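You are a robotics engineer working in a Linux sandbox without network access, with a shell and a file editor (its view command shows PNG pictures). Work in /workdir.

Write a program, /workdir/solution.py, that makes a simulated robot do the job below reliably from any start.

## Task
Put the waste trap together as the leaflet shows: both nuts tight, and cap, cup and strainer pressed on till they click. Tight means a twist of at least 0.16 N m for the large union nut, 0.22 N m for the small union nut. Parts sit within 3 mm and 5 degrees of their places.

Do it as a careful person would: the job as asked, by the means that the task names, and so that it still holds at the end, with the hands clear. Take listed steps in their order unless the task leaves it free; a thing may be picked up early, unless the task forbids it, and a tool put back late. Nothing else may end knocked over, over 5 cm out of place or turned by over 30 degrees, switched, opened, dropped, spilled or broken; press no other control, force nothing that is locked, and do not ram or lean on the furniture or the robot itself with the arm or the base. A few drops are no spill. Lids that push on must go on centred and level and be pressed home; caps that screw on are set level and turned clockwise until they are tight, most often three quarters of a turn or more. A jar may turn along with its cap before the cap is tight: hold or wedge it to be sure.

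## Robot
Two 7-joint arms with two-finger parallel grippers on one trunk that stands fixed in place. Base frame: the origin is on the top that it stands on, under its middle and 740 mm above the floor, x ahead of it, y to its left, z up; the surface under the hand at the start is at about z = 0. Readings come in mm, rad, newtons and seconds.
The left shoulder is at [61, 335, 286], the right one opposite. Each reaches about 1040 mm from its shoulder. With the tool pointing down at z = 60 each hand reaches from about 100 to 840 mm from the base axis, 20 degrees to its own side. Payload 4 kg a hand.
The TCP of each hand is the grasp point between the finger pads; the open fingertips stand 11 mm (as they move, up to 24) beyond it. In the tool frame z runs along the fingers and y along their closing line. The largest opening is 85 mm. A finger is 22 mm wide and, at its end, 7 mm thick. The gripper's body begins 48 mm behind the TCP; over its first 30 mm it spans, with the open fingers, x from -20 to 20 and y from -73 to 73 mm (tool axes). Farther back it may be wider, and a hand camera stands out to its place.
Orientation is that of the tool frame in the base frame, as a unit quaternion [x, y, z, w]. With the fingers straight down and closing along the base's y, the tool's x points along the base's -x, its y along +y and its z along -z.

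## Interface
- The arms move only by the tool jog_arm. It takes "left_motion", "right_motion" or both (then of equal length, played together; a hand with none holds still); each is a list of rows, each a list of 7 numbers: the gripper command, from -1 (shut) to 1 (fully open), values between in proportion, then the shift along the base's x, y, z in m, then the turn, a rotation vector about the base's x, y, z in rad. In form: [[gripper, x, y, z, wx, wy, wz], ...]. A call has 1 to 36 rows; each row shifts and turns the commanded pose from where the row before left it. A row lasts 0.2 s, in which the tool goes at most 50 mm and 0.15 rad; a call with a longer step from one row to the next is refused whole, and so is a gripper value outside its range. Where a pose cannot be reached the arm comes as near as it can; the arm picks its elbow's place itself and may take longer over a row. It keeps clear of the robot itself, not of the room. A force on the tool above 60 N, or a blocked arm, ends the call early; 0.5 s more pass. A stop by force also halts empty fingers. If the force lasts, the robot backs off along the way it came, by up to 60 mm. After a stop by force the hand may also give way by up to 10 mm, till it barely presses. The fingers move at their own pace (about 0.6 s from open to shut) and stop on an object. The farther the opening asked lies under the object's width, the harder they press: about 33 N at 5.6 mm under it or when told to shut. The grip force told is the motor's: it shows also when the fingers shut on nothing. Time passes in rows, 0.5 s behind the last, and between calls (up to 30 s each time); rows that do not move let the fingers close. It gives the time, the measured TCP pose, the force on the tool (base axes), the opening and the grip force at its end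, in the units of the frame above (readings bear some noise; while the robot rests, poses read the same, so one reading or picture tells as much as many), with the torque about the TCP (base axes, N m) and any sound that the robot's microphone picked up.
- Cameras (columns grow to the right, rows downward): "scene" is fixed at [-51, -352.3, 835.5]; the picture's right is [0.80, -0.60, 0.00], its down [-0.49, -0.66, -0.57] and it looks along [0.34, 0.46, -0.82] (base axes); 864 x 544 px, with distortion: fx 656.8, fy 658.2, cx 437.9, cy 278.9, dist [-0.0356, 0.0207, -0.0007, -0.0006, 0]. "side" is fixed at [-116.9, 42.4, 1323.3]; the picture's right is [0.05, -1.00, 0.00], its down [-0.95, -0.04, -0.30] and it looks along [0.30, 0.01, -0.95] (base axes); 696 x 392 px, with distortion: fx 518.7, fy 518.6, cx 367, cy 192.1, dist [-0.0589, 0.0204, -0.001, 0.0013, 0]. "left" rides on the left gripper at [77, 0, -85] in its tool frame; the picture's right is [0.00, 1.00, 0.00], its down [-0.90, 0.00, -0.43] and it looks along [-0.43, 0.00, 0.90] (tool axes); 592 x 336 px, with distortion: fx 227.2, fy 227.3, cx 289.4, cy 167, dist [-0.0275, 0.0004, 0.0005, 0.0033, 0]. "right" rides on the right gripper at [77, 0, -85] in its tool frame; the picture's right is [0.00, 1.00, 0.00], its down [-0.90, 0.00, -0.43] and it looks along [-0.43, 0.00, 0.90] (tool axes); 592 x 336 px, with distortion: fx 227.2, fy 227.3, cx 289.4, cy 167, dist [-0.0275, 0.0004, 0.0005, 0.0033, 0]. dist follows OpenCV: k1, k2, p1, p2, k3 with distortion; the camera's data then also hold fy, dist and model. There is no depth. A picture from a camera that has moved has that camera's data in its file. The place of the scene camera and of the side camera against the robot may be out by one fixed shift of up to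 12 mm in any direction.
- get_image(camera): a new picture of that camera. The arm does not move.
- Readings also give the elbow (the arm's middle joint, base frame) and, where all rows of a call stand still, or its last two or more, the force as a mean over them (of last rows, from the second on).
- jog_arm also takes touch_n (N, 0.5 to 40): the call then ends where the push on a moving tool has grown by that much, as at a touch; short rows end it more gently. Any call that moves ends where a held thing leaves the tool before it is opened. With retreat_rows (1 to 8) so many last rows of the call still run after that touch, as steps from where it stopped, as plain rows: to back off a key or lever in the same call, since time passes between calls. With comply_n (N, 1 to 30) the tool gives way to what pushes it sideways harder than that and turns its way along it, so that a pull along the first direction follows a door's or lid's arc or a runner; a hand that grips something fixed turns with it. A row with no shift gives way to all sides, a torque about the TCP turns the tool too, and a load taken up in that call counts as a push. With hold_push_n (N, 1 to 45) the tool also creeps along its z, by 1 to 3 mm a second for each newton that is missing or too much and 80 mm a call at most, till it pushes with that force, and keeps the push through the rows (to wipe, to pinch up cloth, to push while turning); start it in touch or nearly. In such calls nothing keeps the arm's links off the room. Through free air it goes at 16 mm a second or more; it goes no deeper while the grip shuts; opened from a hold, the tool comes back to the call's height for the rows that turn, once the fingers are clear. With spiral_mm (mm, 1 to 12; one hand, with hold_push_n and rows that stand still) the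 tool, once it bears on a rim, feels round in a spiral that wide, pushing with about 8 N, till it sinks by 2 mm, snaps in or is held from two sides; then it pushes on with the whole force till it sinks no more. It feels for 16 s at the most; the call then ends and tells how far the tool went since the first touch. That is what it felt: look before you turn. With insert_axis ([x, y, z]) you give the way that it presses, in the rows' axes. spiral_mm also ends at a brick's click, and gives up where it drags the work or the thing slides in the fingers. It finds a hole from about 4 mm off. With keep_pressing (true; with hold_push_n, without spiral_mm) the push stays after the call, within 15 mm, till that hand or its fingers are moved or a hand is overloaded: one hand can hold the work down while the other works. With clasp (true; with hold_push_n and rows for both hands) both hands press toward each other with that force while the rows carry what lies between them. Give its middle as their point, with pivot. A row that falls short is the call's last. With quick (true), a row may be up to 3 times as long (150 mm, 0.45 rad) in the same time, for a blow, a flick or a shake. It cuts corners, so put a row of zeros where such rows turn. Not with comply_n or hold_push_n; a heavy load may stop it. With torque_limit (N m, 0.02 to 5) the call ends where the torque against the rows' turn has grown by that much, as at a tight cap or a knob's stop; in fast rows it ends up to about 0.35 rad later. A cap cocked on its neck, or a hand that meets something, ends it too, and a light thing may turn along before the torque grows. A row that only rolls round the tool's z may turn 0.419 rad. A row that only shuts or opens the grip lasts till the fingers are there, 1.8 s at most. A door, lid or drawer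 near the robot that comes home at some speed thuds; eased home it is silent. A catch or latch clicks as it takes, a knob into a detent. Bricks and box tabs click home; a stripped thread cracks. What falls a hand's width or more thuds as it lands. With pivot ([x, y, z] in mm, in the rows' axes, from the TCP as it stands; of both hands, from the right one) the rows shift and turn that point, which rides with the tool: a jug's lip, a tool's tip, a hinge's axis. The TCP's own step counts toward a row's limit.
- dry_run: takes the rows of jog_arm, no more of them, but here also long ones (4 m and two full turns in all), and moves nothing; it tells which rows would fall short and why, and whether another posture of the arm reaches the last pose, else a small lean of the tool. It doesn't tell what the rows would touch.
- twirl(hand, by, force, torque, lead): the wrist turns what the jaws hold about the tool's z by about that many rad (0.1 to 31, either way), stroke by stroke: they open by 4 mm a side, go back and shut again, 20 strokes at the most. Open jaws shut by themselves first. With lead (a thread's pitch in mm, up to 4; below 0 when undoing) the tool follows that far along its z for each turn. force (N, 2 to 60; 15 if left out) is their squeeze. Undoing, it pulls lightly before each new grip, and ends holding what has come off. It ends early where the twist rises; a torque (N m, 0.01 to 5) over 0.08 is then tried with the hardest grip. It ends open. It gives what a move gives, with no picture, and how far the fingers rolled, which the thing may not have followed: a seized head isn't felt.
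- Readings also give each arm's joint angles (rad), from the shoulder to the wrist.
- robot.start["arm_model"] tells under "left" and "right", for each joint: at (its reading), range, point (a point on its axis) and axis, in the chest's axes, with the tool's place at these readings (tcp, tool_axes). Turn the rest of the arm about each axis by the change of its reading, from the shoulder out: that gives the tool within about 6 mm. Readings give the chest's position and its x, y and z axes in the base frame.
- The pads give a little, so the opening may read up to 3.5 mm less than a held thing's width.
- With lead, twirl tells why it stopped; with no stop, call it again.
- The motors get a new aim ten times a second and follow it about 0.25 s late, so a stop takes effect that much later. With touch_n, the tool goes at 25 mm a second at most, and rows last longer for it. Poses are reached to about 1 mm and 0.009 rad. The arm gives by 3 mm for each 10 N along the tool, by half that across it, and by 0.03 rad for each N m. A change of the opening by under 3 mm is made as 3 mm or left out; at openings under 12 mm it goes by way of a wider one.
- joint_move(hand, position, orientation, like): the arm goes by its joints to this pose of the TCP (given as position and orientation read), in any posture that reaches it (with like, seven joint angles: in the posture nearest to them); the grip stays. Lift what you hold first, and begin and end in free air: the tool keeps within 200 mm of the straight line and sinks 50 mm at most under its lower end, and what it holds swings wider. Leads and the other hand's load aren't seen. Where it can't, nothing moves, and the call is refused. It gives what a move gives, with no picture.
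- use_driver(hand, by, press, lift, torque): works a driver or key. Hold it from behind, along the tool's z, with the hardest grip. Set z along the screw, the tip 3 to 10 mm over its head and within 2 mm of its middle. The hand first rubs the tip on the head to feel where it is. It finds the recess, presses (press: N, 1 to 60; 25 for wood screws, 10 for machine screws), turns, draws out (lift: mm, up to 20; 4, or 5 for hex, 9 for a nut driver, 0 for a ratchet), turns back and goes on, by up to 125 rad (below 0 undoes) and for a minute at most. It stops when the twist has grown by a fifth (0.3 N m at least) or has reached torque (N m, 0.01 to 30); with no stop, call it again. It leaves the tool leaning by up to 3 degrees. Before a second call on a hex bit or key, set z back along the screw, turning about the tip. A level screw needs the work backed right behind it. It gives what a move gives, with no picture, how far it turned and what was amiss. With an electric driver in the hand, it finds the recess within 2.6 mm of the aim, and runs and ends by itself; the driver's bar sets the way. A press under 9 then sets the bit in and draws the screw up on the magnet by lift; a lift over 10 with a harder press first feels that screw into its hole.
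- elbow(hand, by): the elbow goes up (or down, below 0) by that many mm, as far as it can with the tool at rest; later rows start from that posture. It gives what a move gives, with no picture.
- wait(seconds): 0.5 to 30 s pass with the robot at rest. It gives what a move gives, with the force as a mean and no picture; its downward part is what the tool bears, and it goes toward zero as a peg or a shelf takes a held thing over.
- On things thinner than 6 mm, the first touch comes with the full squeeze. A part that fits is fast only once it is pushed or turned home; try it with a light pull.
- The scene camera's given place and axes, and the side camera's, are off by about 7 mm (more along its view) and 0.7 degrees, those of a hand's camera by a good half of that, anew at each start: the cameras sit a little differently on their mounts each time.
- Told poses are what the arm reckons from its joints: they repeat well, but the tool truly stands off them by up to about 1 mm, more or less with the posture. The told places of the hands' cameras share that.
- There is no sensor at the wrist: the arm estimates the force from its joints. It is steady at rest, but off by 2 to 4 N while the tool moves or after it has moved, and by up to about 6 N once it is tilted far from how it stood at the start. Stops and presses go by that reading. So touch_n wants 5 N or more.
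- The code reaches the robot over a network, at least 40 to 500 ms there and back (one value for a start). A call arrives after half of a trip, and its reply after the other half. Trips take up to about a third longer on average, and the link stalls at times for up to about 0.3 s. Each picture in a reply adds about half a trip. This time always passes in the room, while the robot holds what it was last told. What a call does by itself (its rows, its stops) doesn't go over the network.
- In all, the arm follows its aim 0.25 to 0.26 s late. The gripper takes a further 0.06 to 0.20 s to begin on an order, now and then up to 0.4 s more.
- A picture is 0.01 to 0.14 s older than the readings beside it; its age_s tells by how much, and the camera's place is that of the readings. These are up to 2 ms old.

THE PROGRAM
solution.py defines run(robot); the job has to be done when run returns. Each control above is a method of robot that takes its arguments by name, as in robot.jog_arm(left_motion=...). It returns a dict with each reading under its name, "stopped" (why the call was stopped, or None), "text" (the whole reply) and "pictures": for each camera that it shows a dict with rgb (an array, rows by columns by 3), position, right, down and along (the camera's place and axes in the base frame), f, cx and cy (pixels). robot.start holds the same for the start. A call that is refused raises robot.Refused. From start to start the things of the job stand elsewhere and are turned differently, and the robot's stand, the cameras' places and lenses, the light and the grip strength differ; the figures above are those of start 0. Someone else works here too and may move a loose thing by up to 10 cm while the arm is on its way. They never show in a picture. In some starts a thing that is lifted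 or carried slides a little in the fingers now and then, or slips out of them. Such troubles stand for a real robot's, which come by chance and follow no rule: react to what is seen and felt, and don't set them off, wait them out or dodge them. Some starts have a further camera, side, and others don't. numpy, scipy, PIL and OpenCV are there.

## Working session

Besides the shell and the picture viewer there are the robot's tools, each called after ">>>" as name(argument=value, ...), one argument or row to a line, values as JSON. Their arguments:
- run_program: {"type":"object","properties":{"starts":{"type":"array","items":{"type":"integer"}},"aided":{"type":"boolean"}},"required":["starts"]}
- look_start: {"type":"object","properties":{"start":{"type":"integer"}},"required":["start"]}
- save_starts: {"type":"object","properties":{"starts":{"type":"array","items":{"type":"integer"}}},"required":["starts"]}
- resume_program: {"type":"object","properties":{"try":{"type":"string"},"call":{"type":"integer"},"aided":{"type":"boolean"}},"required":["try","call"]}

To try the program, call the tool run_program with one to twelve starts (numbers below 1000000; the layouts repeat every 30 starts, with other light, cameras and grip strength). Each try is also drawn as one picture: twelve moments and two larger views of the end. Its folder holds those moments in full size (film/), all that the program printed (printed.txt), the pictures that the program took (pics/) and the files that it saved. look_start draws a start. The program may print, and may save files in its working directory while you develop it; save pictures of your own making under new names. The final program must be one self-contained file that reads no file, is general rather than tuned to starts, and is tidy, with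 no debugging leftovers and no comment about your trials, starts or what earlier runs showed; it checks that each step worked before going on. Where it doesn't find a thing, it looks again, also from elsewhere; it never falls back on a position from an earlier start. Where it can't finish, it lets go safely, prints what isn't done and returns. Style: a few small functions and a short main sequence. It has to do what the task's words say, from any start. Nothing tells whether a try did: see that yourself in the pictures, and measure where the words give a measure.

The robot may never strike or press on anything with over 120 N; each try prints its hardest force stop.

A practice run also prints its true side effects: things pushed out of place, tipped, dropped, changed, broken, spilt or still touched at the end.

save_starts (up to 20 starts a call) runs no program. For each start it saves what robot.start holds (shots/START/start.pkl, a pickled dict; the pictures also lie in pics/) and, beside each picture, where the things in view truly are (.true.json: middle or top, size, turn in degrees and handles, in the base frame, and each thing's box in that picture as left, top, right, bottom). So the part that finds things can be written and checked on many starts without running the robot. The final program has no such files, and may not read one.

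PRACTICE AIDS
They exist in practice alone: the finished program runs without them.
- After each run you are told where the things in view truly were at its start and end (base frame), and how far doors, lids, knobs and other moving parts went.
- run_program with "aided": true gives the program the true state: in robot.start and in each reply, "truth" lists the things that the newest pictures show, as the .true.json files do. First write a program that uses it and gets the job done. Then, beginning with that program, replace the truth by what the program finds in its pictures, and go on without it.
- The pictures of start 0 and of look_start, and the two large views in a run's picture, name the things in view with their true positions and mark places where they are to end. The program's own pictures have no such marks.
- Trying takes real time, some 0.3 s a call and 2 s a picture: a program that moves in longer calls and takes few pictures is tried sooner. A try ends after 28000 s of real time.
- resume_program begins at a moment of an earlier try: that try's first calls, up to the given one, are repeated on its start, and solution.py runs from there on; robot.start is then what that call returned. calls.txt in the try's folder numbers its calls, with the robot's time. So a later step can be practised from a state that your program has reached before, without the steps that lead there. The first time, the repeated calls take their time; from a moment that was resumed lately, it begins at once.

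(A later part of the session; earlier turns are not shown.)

```bash
cd /workdir; ls; wc -l src/*.py; cat src/a_geometry.py src/b_things.py
```

```text
__pycache__
batch.py
bench.py
col.py
dev.py
devtools.py
dims.py
ed.py
hooks.py
kin.py
lg
lgp
lib0.py
lib1.py
lib2.py
m1.py
m2.py
m3.py
meas.py
parts.pkl
pics
pl1.py
q.py
queue.txt
runs
scene.pkl
shots
show.py
sm
solution.py
src
st1.py
start0
t1.py
t2.py
t3.py
t4.py
t5.py
truth0.json
v
vw.py
wrapper.py
  215 src/a_geometry.py
  145 src/b_things.py
  310 src/c_vision.py
  175 src/d_arm.py
  166 src/e_scene.py
  121 src/f_plan.py
  260 src/g_job.py
 1392 total
"""Assembles the waste trap with two arms, guided by the hand cameras.

Lengths are in mm, angles in rad and forces in N, in the robot's base frame.
"""
from collections import namedtuple
from functools import cached_property, lru_cache

import cv2
import numpy as np
from scipy import ndimage
from scipy.spatial.transform import Rotation, Slerp

X, Y, Z = np.eye(3)
DOWN = np.diag([-1.0, 1.0, -1.0])
RANDOM = np.random.default_rng(0)


# ---------------------------------------------------------------- geometry

def turn(vector):
    return Rotation.from_rotvec(vector).as_matrix()


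def norm(vectors):
    return np.sqrt(np.einsum('...i,...i', vectors, vectors))


def unit(vectors):
    return vectors / np.maximum(norm(vectors), 1e-9)[..., None]


def wrap(angle):
    return (angle + np.pi) % (2 * np.pi) - np.pi


def angle_between(a, b):
    return np.arctan2(norm(np.cross(a, b)), (a * b).sum(-1))


def swing(a, b):
    """The rotation vector that takes direction a to direction b the shortest way."""
    return unit(np.cross(a, b) + 1e-7 * X) * angle_between(a, b)[..., None]


def lattice(*axes):
    return np.stack(np.meshgrid(*axes, indexing='ij'), -1).reshape(-1, len(axes))


def lookup(image, column, row, border=cv2.BORDER_REPLICATE):
    """The image's values at any array of fractional pixel positions."""
    count, width = column.size, 1024
    maps = np.zeros((2, (count // width + 1) * width), np.float32)
    maps[0, :count], maps[1, :count] = column.ravel(), row.ravel()
    values = cv2.remap(image, *maps.reshape(2, -1, width), cv2.INTER_LINEAR, borderMode=border)
    return values.reshape(-1, *image.shape[2:])[:count].reshape(column.shape + image.shape[2:])


class Round:
    """A solid of revolution about z, from its closed (radius, height) profile."""
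    CELL, MARGIN = 0.25, 10

    def __init__(self, profile):
        self.profile = np.array(profile, float)
        self.profile[:, 1] -= self.profile[:, 1].max() / 2
        self.radius, self.half = self.profile.max(0)
        self.reach = np.hypot(self.radius, self.half)
        self.limit = np.array([self.radius, self.half]) + self.MARGIN
        heights = np.arange(-self.limit[1], self.limit[1] + 0.1, self.CELL)
        cells = lattice(heights, np.arange(0, self.limit[0] + 0.1, self.CELL))[:, ::-1]
        gap, inside = np.full(len(cells), 1e3), np.zeros(len(cells), bool)
        for a, b in zip(self.profile, np.roll(self.profile, -1, 0)):
            share = np.clip((cells - a) @ (b - a) / ((b - a) @ (b - a)), 0, 1)
            if a[0] or b[0]:
                gap = np.minimum(gap, norm(cells - a - share[:, None] * (b - a)))
            if a[1] != b[1]:
                crossing = a[0] + (cells[:, 1] - a[1]) * (b[0] - a[0]) / (b[1] - a[1])
                inside ^= ((a[1] > cells[:, 1]) != (b[1] > cells[:, 1])) & (crossing > cells[:, 0])
        self.table = np.where(inside, -gap, gap).reshape(len(heights), -1).astype(np.float32)

    def distance(self, points):
        r, z = np.hypot(points[..., 0], points[..., 1]), points[..., 2]
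        beyond = np.hypot(np.maximum(r - self.limit[0], 0), np.maximum(abs(z) - self.limit[1], 0))
        return lookup(self.table, r / self.CELL, (z + self.limit[1]) / self.CELL) + beyond

    def outline(self, eye):
        """Points and tangents of the rims and of the silhouette seen from the eye."""
        points, tangents = [], []
        range_, bearing = np.hypot(*eye[:2]), np.arctan2(eye[1], eye[0])
        for (r, z), (r2, z2) in zip(self.profile, np.roll(self.profile, -1, 0)):
            if r > 0:
                angles = np.linspace(0, 2 * np.pi, int(2 * r) + 6, endpoint=False)
                radial = np.c_[np.cos(angles), np.sin(angles), 0 * angles]
                points.append(r * radial + z * Z)
                tangents.append(radial[:, [1, 0, 2]] * [-1, 1, 0])
            cosine = (r + (r2 - r) * (eye[2] - z) / (z2 - z)) / range_ if abs(z2 - z) > 2.5 else 2
            for angle in (bearing + np.arccos(cosine) * np.array([-1, 1]) if abs(cosine) < 1 else ()):
                radial = np.array([np.cos(angle), np.sin(angle), 0])
                line, steps = line_points(r * radial + z * Z, r2 * radial + z2 * Z, 2.5)
                points.append(line)
                tangents.append(steps)
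        return np.vstack(points), np.vstack(tangents)


def line_points(a, b, spacing):
    count = max(1, int(norm(b - a) / spacing))
    return a + (np.arange(count)[:, None] + 0.5) / count * (b - a), np.tile(unit(b - a), (count, 1))


class Box:
    def __init__(self, *size):
        self.half = np.array(size) / 2
        self.reach = norm(self.half)
        self.corners = lattice([-1, 1], [-1, 1], [-1, 1]) * self.half

    def distance(self, points):
        excess = abs(points) - self.half
        return norm(np.maximum(excess, 0)) + np.minimum(np.maximum(np.maximum(excess[..., 0], excess[..., 1]), excess[..., 2]), 0)

    def outline(self, eye):
        lines = [line_points(self.corners[i], self.corners[i | bit], 6)
                 for i in range(8) for bit in (1, 2, 4) if not i & bit]
        return [np.vstack(column) for column in zip(*lines)]

    def surface(self):
        spacing = np.clip(self.half.min(), 6, 16)
        points = lattice(*[np.linspace(-half, half, int(2 * half / spacing) + 2) for half in self.half])
        return points[self.distance(points) > -0.01]


class Body:
    """Solids, each with its offset and rotation, placed together in the room."""

    def __init__(self, solids, centre=(0, 0, 0), rotation=np.eye(3), seen=None):
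        self.solids, self.centre, self.rotation = solids, np.array(centre, float), rotation
        self.seen = seen or len(solids)

    @property
    def axis(self):
        return self.rotation[:, 2]

    def at(self, centre, rotation):
        return Body(self.solids, centre, rotation, self.seen)

    def moved(self, shift, rotation_vector=(0, 0, 0)):
        return self.at(self.centre + shift, turn(rotation_vector) @ self.rotation)

    def carried(self, position, rotation):
        """The body in the room, if its place is given in a frame with that pose."""
        return self.at(position + rotation @ self.centre, rotation @ self.rotation)

    def seen_from(self, position, rotation):
        """The body in a frame with that pose."""
        return self.at((self.centre - position) @ rotation, rotation.T @ self.rotation)

    def point(self, local):
        return self.centre + np.asarray(local, float) @ self.rotation.T

    def placed(self):
        return [(shape, self.point(offset), self.rotation @ axes) for shape, offset, axes in self.solids]

    def distance(self, points):
        return np.min([shape.distance((points - centre) @ axes) for shape, centre, axes in self.placed()], 0)

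    def outline(self, eye):
        """The outline of the solids whose edges are worth matching in a picture."""
        pieces = [(*shape.outline((eye - centre) @ axes), centre, axes)
                  for shape, centre, axes in self.placed()[:self.seen]]
        return (np.vstack([points @ axes.T + centre for points, _, centre, axes in pieces]),
                np.vstack([tangents @ axes.T for _, tangents, _, axes in pieces]))


def solid(shape, offset=(0, 0, 0), rotation_vector=(0, 0, 0)):
    return shape, np.array(offset, float), turn(rotation_vector)


def rod(radius, length):
    return Round([(0, 0), (radius, 0), (radius, length), (0, length)])


def tube(inner, outer, length):
    return Round([(inner, 0), (outer, 0), (outer, length), (inner, length)])


def hidden(eye, points, bodies):
    """Which points the bodies hide from the eye."""
    rays, lengths = unit(eye - points), norm(eye - points)
    result = np.zeros(len(points), bool)
    for shape, centre, axes in (each for body in bodies for each in body.placed()):
        middle = ((centre - points) * rays).sum(1)
        chord = shape.reach ** 2 - norm(centre - points) ** 2 + middle ** 2
        half = np.sqrt(np.maximum(chord, 0))
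        near, far = np.maximum(middle - half, 0), np.minimum(middle + half, lengths)
        i = np.flatnonzero((far > near) & ~result)
        if len(i):
            steps = near[i, None] + (far - near)[i, None] * np.linspace(0, 1, 48) ** 1.5
            samples = ((points[i] - centre) @ axes)[:, None] + steps[..., None] * (rays[i] @ axes)[:, None]
            result[i] = shape.distance(samples).min(1) < -0.2
    return result


def gaps(points, bodies):
    """For each solid of the bodies, how near the points come to it; only roughly where that is far."""
    def gap(shape, centre, axes):
        rough = shape.distance((points[::23] - centre) @ axes).min()
        return rough if rough > 60 else shape.distance((points - centre) @ axes).min()

    return np.array([gap(*each) for body in bodies for each in body.placed()])


def template_of(body, outer, low, high, margin, count):
    """Points inside the body and in a shell round its outer form, with weights that compare the two."""
    points = RANDOM.uniform(low, high, (40000, 3))
    gap = outer.distance(points)
    inside, shell = points[body.distance(points) < -0.3][:count], points[(gap > margin) & (gap < 2 * margin)][:count]
    return np.vstack([inside, shell]), np.r_[np.full(len(inside), 1 / len(inside)), np.full(len(shell), -1 / len(shell))]


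# ---------------------------------------------------------------- the things of the job

LEVELS = np.array([0, 8, 16])  # the table, the board, and the trap's plate or the gasket's pedestal
LEAN = np.radians(63)
FURNITURE = Body([solid(Box(2000, 3000, 100), (0, 0, -50)), solid(Box(220, 110, 900), (-20, 0, 450)),
                  solid(Box(120, 120, 360), (60, 335, 180)), solid(Box(120, 120, 360), (60, -335, 180))])
BOARD = Body([solid(Box(260, 560, 8), (0, 0, 4)), solid(rod(27, 8), (-40, 235, 12)),
              solid(rod(11, 16), (70, 160, 16)), solid(tube(11, 14, 12), (70, -160, 14))], seen=1)
LEAFLET = Body([solid(Box(297, 420, 4), (69, 0, 133), -LEAN * Y),
                solid(Box(180, 420, 8), (96, 0, 0))], seen=1)
TRAP = Body([
    solid(tube(16.3, 21, 25), (0, 0, 100.5)),
    solid(tube(10.7, 15.7, 25), (100, 0, 100.5)),
    solid(rod(16.1, 36), (0, 44, 71), np.pi / 2 * X),
    solid(Box(200, 120, 8), (45, 0, 12)),
    solid(Round([(0, 0), (32, 0), (32, 68), (25.8, 74), (20, 72), (0, 72)]), (0, 0, 52)),
    solid(rod(12.5, 84), (70, 0, 60), np.pi / 2 * Y),
    solid(rod(15, 34), (100, 0, 71))], seen=5)


def fingertip(opening):
    """How far the fingertips stand beyond the TCP."""
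    return np.sqrt(57.15 ** 2 - (opening / 2 - 5.3) ** 2) - 32.4


def gripper(opening):
    """The solids of the hand in its tool frame: two pads, the links behind them and the body."""
    def link(a, b, width, thickness):
        (y, z), (dy, dz) = np.add(a, b) / 2, np.subtract(b, a)
        return [solid(Box(width, thickness, np.hypot(dy, dz)), (0, side * y, z), -side * np.arctan2(dy, dz) * X)
                for side in (1, -1)]

    face, tip = opening / 2, fingertip(opening)
    knuckle = np.array([face + 7.5, tip - 44.5])
    crank = np.arctan2(knuckle[1] + 77.5, knuckle[0] - 13.2) - 0.99
    driver = (30.6 + 31.7 * np.cos(crank), -83.5 + 31.7 * np.sin(crank))
    return (link((face + 3.6, tip - 37.5), (face + 3.6, tip), 22, 7.2)
            + link((face + 11, tip - 46), (face + 9, tip - 18), 24, 12)
            + link((13.2, -77.5), knuckle + unit(knuckle - [13.2, -77.5]) * 5, 39, 12)
            + link(knuckle, knuckle + [22, -8], 28, 14)
            + link(driver, knuckle + [18, -6.5], 28, 12)
            + link((30.6, -83.5), driver, 28, 14)
            + [solid(Box(44, 60, 40), (0, 0, -83)), solid(Box(90, 84, 100), (-10, 0, -133))])


CAMERA = np.array([77, 0, -85])
CAMERA_AND_WRIST = [solid(Box(36, 28, 31), (80, 0, -104)), solid(Box(60, 94, 30), (55, 0, -153)),
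                    solid(Box(96, 96, 180), (0, 0, -270))]


@lru_cache
def hand_points(opening):
    """Points all over the hand, in its tool frame."""
    return np.vstack([shape.surface() @ axes.T + offset for shape, offset, axes in gripper(opening) + CAMERA_AND_WRIST])


Grip = namedtuple('Grip', 'height width beyond wall pitches')


def across(height, width, beyond):
    """A grip across the part at a height above its lower end, with the fingertips that far beyond."""
    return Grip(height, width, beyond, 0, np.radians(range(-150, 151, 15)))


def by_wall(height, width, radius, pitches=(0,)):
    """A grip on a ring's wall, which leaves it round. A pitched finger puts only its corner into a narrow bore."""
    return Grip(height, width, 0, radius, np.radians(pitches))


class Part:
    """A round part.

    seat: where its centre ends, along the trap and above the table.
    push: the opening at which the fingertips bear on it, and the height at which they do.
    travel: how far it goes from where it is set on to its seat.
    """

    def __init__(self, name, profile, seat, grip, push=None, travel=0, colour='neutral'):
        self.name, self.colour, self.grip, self.push, self.travel = name, colour, grip, push, travel
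        self.seat = np.array([seat[0], 0, seat[1]])
        self.shape = Round(profile)
        self.model = Body([solid(self.shape)])
        outer = cv2.convexHull(np.float32(profile + [(0, z) for _, z in profile]))[:, 0]
        extent = np.full(3, self.shape.reach + 8)
        self.template = template_of(self.model, Round(outer), -extent, extent, 4, 80)
        self.inside = self.template[0][self.template[1] > 0]
        self.looks = np.array([self.look(slant) for slant in np.linspace(0.02, np.pi - 0.02, 25)], np.float32)
        self.reversible = len(profile) == 4

    def look(self, slant):
        """Points and tangents of the outline that shows from that angle to the axis."""
        eye = 250 * np.array([np.sin(slant), 0, np.cos(slant)])
        points, tangents = self.model.outline(eye)
        length = np.cumsum(norm(np.cross(tangents, unit(eye))) * ~hidden(eye, points, [self.model]))
        chosen = np.searchsorted(length, (np.arange(60) + 0.5) / 60 * length[-1])
        return np.vstack([points[chosen], points[chosen] + 0.5 * tangents[chosen]])

    def at(self, centre, axis=Z):
        return self.model.at(centre, turn(swing(Z, axis)))

    def ways(self, axis):
        """The ways round in which it can lie along a line."""
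        return [axis] if self.reversible else [axis, -axis]

    def depth(self, axes):
        """How far the lowest point lies under the centre."""
        upright = np.asarray(axes)[..., 2:]
        radii, heights = self.shape.profile.T
        return (radii * np.sqrt(np.maximum(1 - upright ** 2, 0)) - heights * upright).max(-1)

    def settled(self, body):
        """The measured pose, set exactly on end where the part stands level on a known surface."""
        axis = -body.axis if self.reversible and body.axis[2] < 0 else body.axis
        misses = LEVELS + self.shape.half - body.centre[2]
        if abs(axis[2]) > 0.993 and abs(misses).min() < 3:
            return self.at(body.centre + misses[abs(misses).argmin()] * Z, np.sign(axis[2]) * Z)
        return self.at(body.centre, axis)


HOSE = Part('hose tail', [(6, 0), (10.5, 0), (10.5, 56), (9, 57), (9, 78), (6, 78)],
            (100, 127), across(45, 21, 14), (0, 78))
PIPE = Part('tail pipe', [(14, 0), (16, 0), (16, 85), (14, 85)],
            (0, 130.5), across(50, 32, 14), (23, 85))
RED = Part('small sealing ring', [(11, 0), (15, 0), (15, 9), (11, 9)],
           (100, 117.5), by_wall(4, 5, 12.5, (30, 45)), (24, 9), 53, 'red')
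BLUE = Part('large sealing ring', [(16.5, 0), (20.5, 0), (20.5, 9), (16.5, 9)],
            (0, 117.5), by_wall(4, 8.2, 16.4), (35, 9), 60, 'blue')
LARGE_NUT = Part('large union nut', [(21.5, 0), (25.7, 0), (25.7, 27), (16.7, 27), (16.7, 23), (21.5, 23)],
                 (0, 113), across(19, 52.8, 9), travel=5.5)
SMALL_NUT = Part('small union nut', [(16, 0), (20.3, 0), (20.3, 27), (11.2, 27), (11.2, 23), (16, 23)],
                 (100, 112), across(19, 41.6, 9), travel=6.5)
CAP = Part('blanking cap', [(9.4, 0), (13, 0), (13, 18), (0, 18), (0, 15), (9.4, 15)],
           (100, 160), across(12, 26, 6), (0, 18), travel=1)
CUP = Part('waste cup', [(16.3, 0), (19.6, 0), (19.6, 18), (29, 28), (29, 45), (22, 45), (22, 48), (20, 48), (20, 28),
                         (14, 22), (14, 18), (16.3, 18)],
           (0, 179), across(38, 58, 7), (47, 45), travel=1.4)
GASKET = Part('sink gasket', [(22.5, 0), (29, 0), (29, 5), (22.5, 5)],
              (0, 202.5), by_wall(2, 9, 24.3), travel=3)
STRAINER = Part('sink strainer', [(17, 0), (18.5, 0), (18.5, 16), (30, 16), (30, 18), (4, 18), (4, 22), (7.4, 22), (7.4, 38),
                                  (0, 38), (0, 16), (17, 16)],
                (0, 209), across(29, 14.8, 9), (0, 38), travel=1)
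PARTS = HOSE, PIPE, RED, BLUE, LARGE_NUT, SMALL_NUT, CAP, CUP, GASKET, STRAINER
NUTS, RINGS, CLICKING = (LARGE_NUT, SMALL_NUT), (RED, BLUE, GASKET), (CAP, CUP, STRAINER)
```

```bash
cd /workdir; cat src/c_vision.py
```

```text
# ---------------------------------------------------------------- seeing

STANDING = np.eye(6)[[0, 1, 5]]  # the shifts and the turn that are open to a thing that stands level


def ramp(values, low, high):
    return np.clip((values - low) / (high - low), 0, 1)


class View:
    """An undistorted picture of a hand camera, with the hand as it stood."""

    def __init__(self, picture, mount, hand):
        self.mount, self.hand = mount, hand
        self.lens = np.array([[picture['f'], 0, picture['cx']], [0, picture.get('fy', picture['f']), picture['cy']], [0, 0, 1]])
        self.told_eye = np.array(picture['position'], float)
        self.told_axes = Rotation.from_matrix(np.array([picture[k] for k in ('right', 'down', 'along')]).T).as_matrix()
        self.size = picture['rgb'].shape[1::-1]
        maps = cv2.initUndistortRectifyMap(self.lens, np.array(picture.get('dist', [0.0] * 5)), None, self.lens, self.size, cv2.CV_32F)
        self.rgb = cv2.remap(picture['rgb'], *maps, cv2.INTER_CUBIC, borderMode=cv2.BORDER_REPLICATE)
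        self.smooth = cv2.GaussianBlur(self.rgb.astype(np.float32), (0, 0), 0.7)

    @property
    def eye(self):
        return self.told_eye + self.told_axes @ self.mount[:3]

    @property
    def axes(self):
        return self.told_axes @ turn(self.mount[3:])

    def project(self, points):
        rays = (points - self.eye) @ (self.axes @ self.lens.T)
        return rays[..., :2] / np.maximum(rays[..., 2:], 1e-3)

    def shows(self, points, bodies):
        pixels = self.project(points)
        result = ((pixels > 4) & (pixels < np.subtract(self.size, 5))).all(1)
        result[result] = ~hidden(self.eye, points[result], [self.hand, *bodies])
        return result

    def colour(self, name):
        """How surely each pixel is of that colour, from 0 to 1."""
        logs = np.log(self.smooth + 8)
        red, blue = logs[..., 0] - logs[..., 1] - 0.04, logs[..., 2] - logs[..., 1] + 0.10
        if name == 'green':
            return ramp(-red - 0.3 * blue, 0.09, 0.19) * ramp(blue, 0.2, 0.1)
        if name == 'blue':
            return ramp(blue - red, 0.45, 0.9)
        if name == 'red':
            return ramp(red + 0.5 * blue, 0.3, 0.6)
        return ramp(0.47 * red + 0.88 * blue, -0.17, -0.09) * ramp(abs(red), 0.25, 0.13)

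    @cached_property
    def grain(self):
        """Thin edges as complex numbers: the size tells how clear, the phase is twice the direction."""
        gradient = (cv2.Sobel(self.smooth, -1, 1, 0) + 1j * cv2.Sobel(self.smooth, -1, 0, 1)) / 8
        power = (abs(gradient) ** 2).sum(2)
        crest = (power / (cv2.dilate(power, np.ones((3, 3))) + 1e-3)) ** 2
        edges = (gradient ** 2).sum(2) / (power + 7 ** 2) * crest * self.clear_of([])
        return 2 * ndimage.gaussian_filter(edges, 1.2).astype(np.complex64)

    def fit(self, part, centres, axes):
        """For many poses at once, how well the part's outline runs along the picture's edges."""
        sight = unit(self.eye - centres)
        across = unit(np.cross(axes, sight) + 1e-6)
        frames = np.stack([np.cross(across, axes), across, axes], 1)
        camera = self.axes @ self.lens.T
        looks = part.looks[np.rint(angle_between(axes, sight) / np.pi * (len(part.looks) - 1)).astype(int)]
        rays = looks @ (frames @ camera).astype(np.float32) + (((centres - self.eye) @ camera).astype(np.float32))[:, None]
        pixels, onward = np.split((rays[..., 0] + 1j * rays[..., 1]) / np.maximum(rays[..., 2], 1), 2, axis=1)
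        along = (onward - pixels) ** 2
        index = np.ravel_multi_index(((pixels.imag + 0.5).astype(int), (pixels.real + 0.5).astype(int)), self.grain.shape, mode='clip')
        return -((self.grain.ravel()[index] * along.conj()).real / (abs(along) + 1e-6)).mean(1)

    def clear_of(self, bodies):
        """1 where the picture shows neither the hand nor these bodies, else 0."""
        mask = np.ones(self.size[::-1], np.float32)
        for body in (self.hand, *bodies):
            for shape, centre, axes in body.placed():
                points = shape.outline((self.eye - centre) @ axes)[0] @ axes.T + centre
                pixels = self.project(points[(points - self.eye) @ self.axes[:, 2] > 10])
                if len(pixels):
                    cv2.fillConvexPoly(mask, cv2.convexHull(pixels.astype(np.int32)), 0)
        return cv2.erode(mask, np.ones((7, 7)))


class Volume:
    """For each cell of a box, the share of the views that show a colour where the cell lies."""

    def __init__(self, views, colour, low, high, cell, known=()):
        self.low, self.cell = np.array(low, float), cell
        columns, rows, levels = np.ceil((high - self.low) / cell).astype(int)
        votes = np.zeros((levels, rows, columns, 2), np.float32)
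        for view in views:
            usable = view.clear_of(known)
            layers = np.dstack([view.colour(colour) * usable, usable]).astype(np.float32)
            for level in range(levels):
                plane = view.lens @ view.axes.T @ np.c_[cell * X, cell * Y, self.low + level * cell * Z - view.eye]
                ahead = plane[2, 0] * np.arange(columns) + plane[2, 1] * np.arange(rows)[:, None] + plane[2, 2] > 20
                votes[level] += ahead[..., None] * cv2.warpPerspective(
                    layers, plane, (columns, rows), flags=cv2.INTER_LINEAR | cv2.WARP_INVERSE_MAP)
        self.share = np.ascontiguousarray(((votes[..., 0] + 0.25) / (votes[..., 1] + 0.5)).T)

    def match(self, template, centres, rotations):
        """For each pose, how much more the colour shows inside the template than round it."""
        points, weights = template
        cells = ((centres - self.low)[:, None] + points @ rotations.transpose(0, 2, 1)) / self.cell + 0.5
        index = np.ravel_multi_index(np.moveaxis(cells.astype(int), 2, 0), self.share.shape, mode='clip')
        return self.share.ravel()[index] ** 2 @ weights


def evolve(score, spread, rounds=8, count=500):
    """Random search round zero that narrows down on the offsets that score best."""
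    mean, shape = np.zeros(len(spread)), np.diag(spread)
    for stage in np.linspace(1, 0, rounds):
        trials = mean + RANDOM.standard_normal((count, len(spread))) @ shape.T
        trials[0] = mean
        elite = trials[np.argsort(-score(trials, stage))[:count // 10]]
        shape = np.linalg.cholesky(0.8 * np.cov(elite.T) + 0.15 * shape @ shape.T)
        mean = elite.mean(0)
    return mean


class Edges:
    """The picture edges across a body's outline, and how twists of the body or of the camera shift that outline."""
    STEP = 0.5

    def __init__(self, views, body, others, twists, with_mount, reach):
        self.offsets = np.arange(-reach, reach + 0.1, self.STEP)
        slopes, gradients = zip(*[self.measure(view, body, others, twists, with_mount) for view in views])
        self.slopes, gradient = np.vstack(slopes), np.vstack(gradients)
        before, here, after = np.roll(gradient, 1, 1), gradient, np.roll(gradient, -1, 1)
        self.strength = (here >= after) & (here > before) & (abs(self.offsets) < reach)
        self.strength = self.strength * here ** 2 / (here ** 2 + 9 ** 2)
        self.places = self.offsets + np.clip((before - after) / np.minimum(before - 2 * here + after, -1e-3), -1, 1) * self.STEP / 2

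    def measure(self, view, body, others, twists, with_mount):
        points, tangents = body.outline(view.eye)
        shown = view.shows(points, [body, *others])
        points, tangents = points[shown], tangents[shown]
        pixels = view.project(points)
        normals = unit(view.project(points + 0.1 * tangents) - pixels)[:, ::-1] * [1, -1]
        flows = [twist[:3] + np.cross(twist[3:], points - body.centre) for twist in twists]
        if with_mount:
            flows += [-axis + 0 * points for axis in view.told_axes.T]
            flows += [-np.cross(axis, points - view.eye) for axis in view.axes.T]
        slopes = [((view.project(points + 1e-4 * flow) - pixels) * normals).sum(1) * 1e4 for flow in flows]
        across = pixels[:, None] + np.r_[self.offsets[0] - self.STEP, self.offsets, self.offsets[-1] + self.STEP][:, None] * normals[:, None]
        colours = lookup(view.smooth, across[..., 0], across[..., 1])
        return np.array(slopes).T, norm(colours[:, 2:] - colours[:, :-2])

    def scores(self, trials, stage):
        blur = (0.7 + 1.3 * stage) / self.STEP
        keep = slice(None, None, len(self.slopes) // 1200 + 1)
        table = ndimage.gaussian_filter1d(self.strength[keep], blur, axis=1, mode='constant')
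        columns = (trials @ self.slopes[keep].T - self.offsets[0]) / self.STEP
        return lookup(table, columns, np.broadcast_to(np.arange(len(table)), columns.shape), cv2.BORDER_CONSTANT).mean(1) * blur * 2.5

    def nearest(self, step, width=0.8):
        """For each outline point, the edge that the step puts it near and how well that edge suits."""
        suit = self.strength * np.exp(-0.5 * ((self.places - (self.slopes @ step)[:, None]) / width) ** 2)
        best = np.arange(len(suit)), suit.argmax(1)
        return self.places[best], suit[best]


def refine(views, body, twists, spread, others=(), mount=None, search=True):
    """Fits the body's outline to the views' edges. Returns the body and the share of its outline that lies on edges."""
    spread, total = np.array(spread, float), np.zeros(len(spread))
    for reach in ([14, 5, 3] if search else [3, 3]):
        edges = Edges(views, body, others, twists, mount is not None, reach)
        if len(edges.slopes) < 15:
            return body, 0
        step = np.zeros(len(spread))
        if reach > 3:
            step = evolve(lambda trials, stage: edges.scores(trials, stage) - 0.002 * norm((total + trials) / spread) ** 2,
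                          spread * (1 if reach > 5 else 0.3))
        for _ in range(6):
            places, weights = edges.nearest(step)
            weighted = edges.slopes.T * weights
            step = np.linalg.solve(weighted @ edges.slopes + np.diag(spread ** -2), weighted @ places - total / spread ** 2)
        total += step
        twist = step[:len(twists)] @ twists
        body = body.moved(twist[:3], twist[3:])
        if mount is not None:
            mount += step[len(twists):]
    return body, edges.nearest(step, 0.6)[1].mean()


def find_standing(views, model, colour, levels):
    """Finds the board, the leaflet or the trap, which stand level, by where its colour shows at some heights."""
    volume = Volume(views, colour, (40, -520, levels[0]), (700, 580, levels[-1] + 4), 4)
    model = model.at(0 * Z, np.eye(3))
    layers = [template_of(model, model, (-160, -310, level), (190, 310, level), 7, 100) for level in levels]
    template = np.vstack([points for points, _ in layers]), np.hstack([weights for _, weights in layers]) / len(levels)

    def score(poses):
        return volume.match(template, poses * [1, 1, 0], turn(poses[:, 2:] * Z))

    poses = lattice(np.arange(130, 620, 14.), np.arange(-260, 330, 14.), np.arange(-np.pi, np.pi, 0.14))
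    poses = poses[np.argsort(-np.concatenate([score(some) for some in np.array_split(poses, 30)]))[:8]]
    poses = np.array([pose + evolve(lambda trials, _: score(pose + trials), [15, 15, 0.1], 6, 300) for pose in poses])
    x, y, yaw = poses[score(poses).argmax()]
    return model.at((x, y, 0), turn(yaw * Z))


def peaks_of(volume, plan, spacing, least, count):
    peaks = np.argwhere((plan == ndimage.maximum_filter(plan, int(spacing), mode='constant', cval=np.inf)) & (plan > least))
    return volume.low[:2] + volume.cell * peaks[np.argsort(-plan[tuple(peaks.T)])[:count]]


def seeds_in(volume, part):
    """Places where the volume holds a lump of about the part's size, or the form of the standing part."""
    size = part.shape.radius / volume.cell
    mass = ndimage.gaussian_filter(ramp(volume.share[:, :, 4:], 0.7, 0.9).sum(2), 0.7 * size)
    cells, form = np.argwhere(mass > 0.03), 0 * mass
    for some in np.array_split(cells, 20):
        places = np.c_[volume.low[:2] + volume.cell * some, np.full(len(some), part.shape.half)]
        form[tuple(some.T)] = np.max([volume.match(part.template, places + level * Z, np.eye(3)[None]) for level in LEVELS], 0)
    seeds = np.vstack([peaks_of(volume, form, size, 0.25, 3), peaks_of(volume, mass, 1.5 * size, 0.15, 12)])
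    return [seed for i, seed in enumerate(seeds) if all(norm(seeds[:i] - seed) > 6)]


def guesses_at(seed, part, views, volume, levels):
    """Poses of the part near a place, with its lowest point at about those levels, that suit the views, as (score, body)."""
    def poses(values):
        axes = unit(values[:, 3:])
        return values[:, :3] + part.depth(axes)[:, None] * Z, axes

    def score(values):
        centres, axes = poses(values)
        aloft = abs(values[:, 2] - np.clip(values[:, 2], min(levels) - 1, max(levels) + 1))
        edges = np.mean([view.fit(part, centres, axes) for view in views], 0)
        return edges + 0.5 * volume.match(part.template, centres, turn(swing(Z, axes))) - 0.03 * aloft

    trials = np.c_[seed + RANDOM.normal(0, 2 + 0.15 * part.shape.reach, (2400, 2)),
                   RANDOM.choice(levels, 2400), unit(RANDOM.normal(size=(2400, 3)))]
    trials[:400, 3:] = Z + RANDOM.normal(0, 0.15, (400, 3))
    trials[:, :2] += trials[:, 3:5] * RANDOM.uniform(-0.6, 0.6, (2400, 1)) * part.shape.half
    trials, found = trials[np.argsort(-score(trials))], []
    for _ in range(3):
        best = trials[0] + evolve(lambda steps, _: score(trials[0] + steps), [4, 4, 3, 0.2, 0.2, 0.2], 7, 150)
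        trials = trials[trials[:, 3:] @ unit(best[3:]) < 0.85]
        centres, axes = poses(best[None])
        found.append((score(best[None])[0], part.at(centres[0], axes[0])))
    return found


def best_views(views, place, others, count):
    """The views that show the surroundings of a place best."""
    probes = place + lattice([-20, 20], [-20, 20], [5, 25])
    worth = [view.shows(probes, others).mean() ** 3 / norm(view.eye - place) for view in views]
    return [views[i] for i in np.argsort(worth)[::-1][:count] if worth[i] > 0]


def refine_part(views, part, body, others, spread=(2, 2, 2, 0.12, 0.12)):
    twists = np.vstack([np.eye(6)[:3], np.c_[np.zeros((2, 3)), body.rotation.T[:2]]])
    body, quality = refine(views, body, twists, spread, others)
    return body, quality * min(1, 2 * coloured(views, part, body, others))


def coloured(views, part, body, others):
    """The share of a part that shows in its colour."""
    inside, shares = body.point(part.inside), [0]
    for view in views:
        pixels = view.project(inside[view.shows(inside, others)])
        shares.extend(lookup(view.colour(part.colour), *pixels.T))
    return np.mean(shares)


def agreement(views, body, others):
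    """The share of a body's outline that lies on the views' edges, if it may shift a little."""
    return refine(views, body, np.eye(6)[:3], [1, 1, 0.5], others, search=False)[1]


def poses_near(part, place, levels, views, others):
    """Fits of the part, in whatever way it may lie there, to close views of a place, as (body, quality)."""
    volume = Volume(views, part.colour, [*place[:2] - 70, min(levels) - 10], [*place[:2] + 70, max(levels) + 100], 2.5)
    guesses = [guess for _, guess in guesses_at(place[:2], part, views, volume, levels)]
    return [refine_part(views, part, part.at(guess.centre, axis), others) for guess in guesses for axis in part.ways(guess.axis)]


def candidates_for(part, views, volume, others):
    """The likeliest poses of a part on the table, as (score, part, body)."""
    guesses = []
    for seed in seeds_in(volume, part):
        near = best_views(views, np.r_[seed, 15], others, 6)
        if len(near) > 1:
            guesses += [(*guess, near) for guess in guesses_at(seed, part, near[:4], volume, [*LEVELS, 8])]
    for score, guess, near in sorted(guesses, key=lambda each: -each[0])[:3]:
        for axis in part.ways(guess.axis):
            body, quality = refine_part(near, part, part.at(guess.centre, axis), others)
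            yield 0.5 * score + quality, part, body


def find_parts(views, parts, low, high, known, others):
    """The poses of those parts that show in a box. A second round leaves out of the pictures what the first has found."""
    found = {}
    for least in (0.75, 0.62):
        missing, bodies = [part for part in parts if part not in found], list(found.values())
        volumes = {colour: Volume(views, colour, low, high, 2.5, bodies + known * (colour == 'neutral'))
                   for colour in {part.colour for part in missing}}
        candidates = [each for part in missing for each in candidates_for(part, views, volumes[part.colour], others + bodies)]
        for score, part, body in sorted(candidates, key=lambda each: -each[0]):
            inside = body.point(part.inside)
            free = all(other.distance(inside).min() > -1 and norm(other.centre - body.centre) > 12 for other in found.values())
            if score > least and free and part not in found:
                found[part] = part.settled(body)
    return found
```

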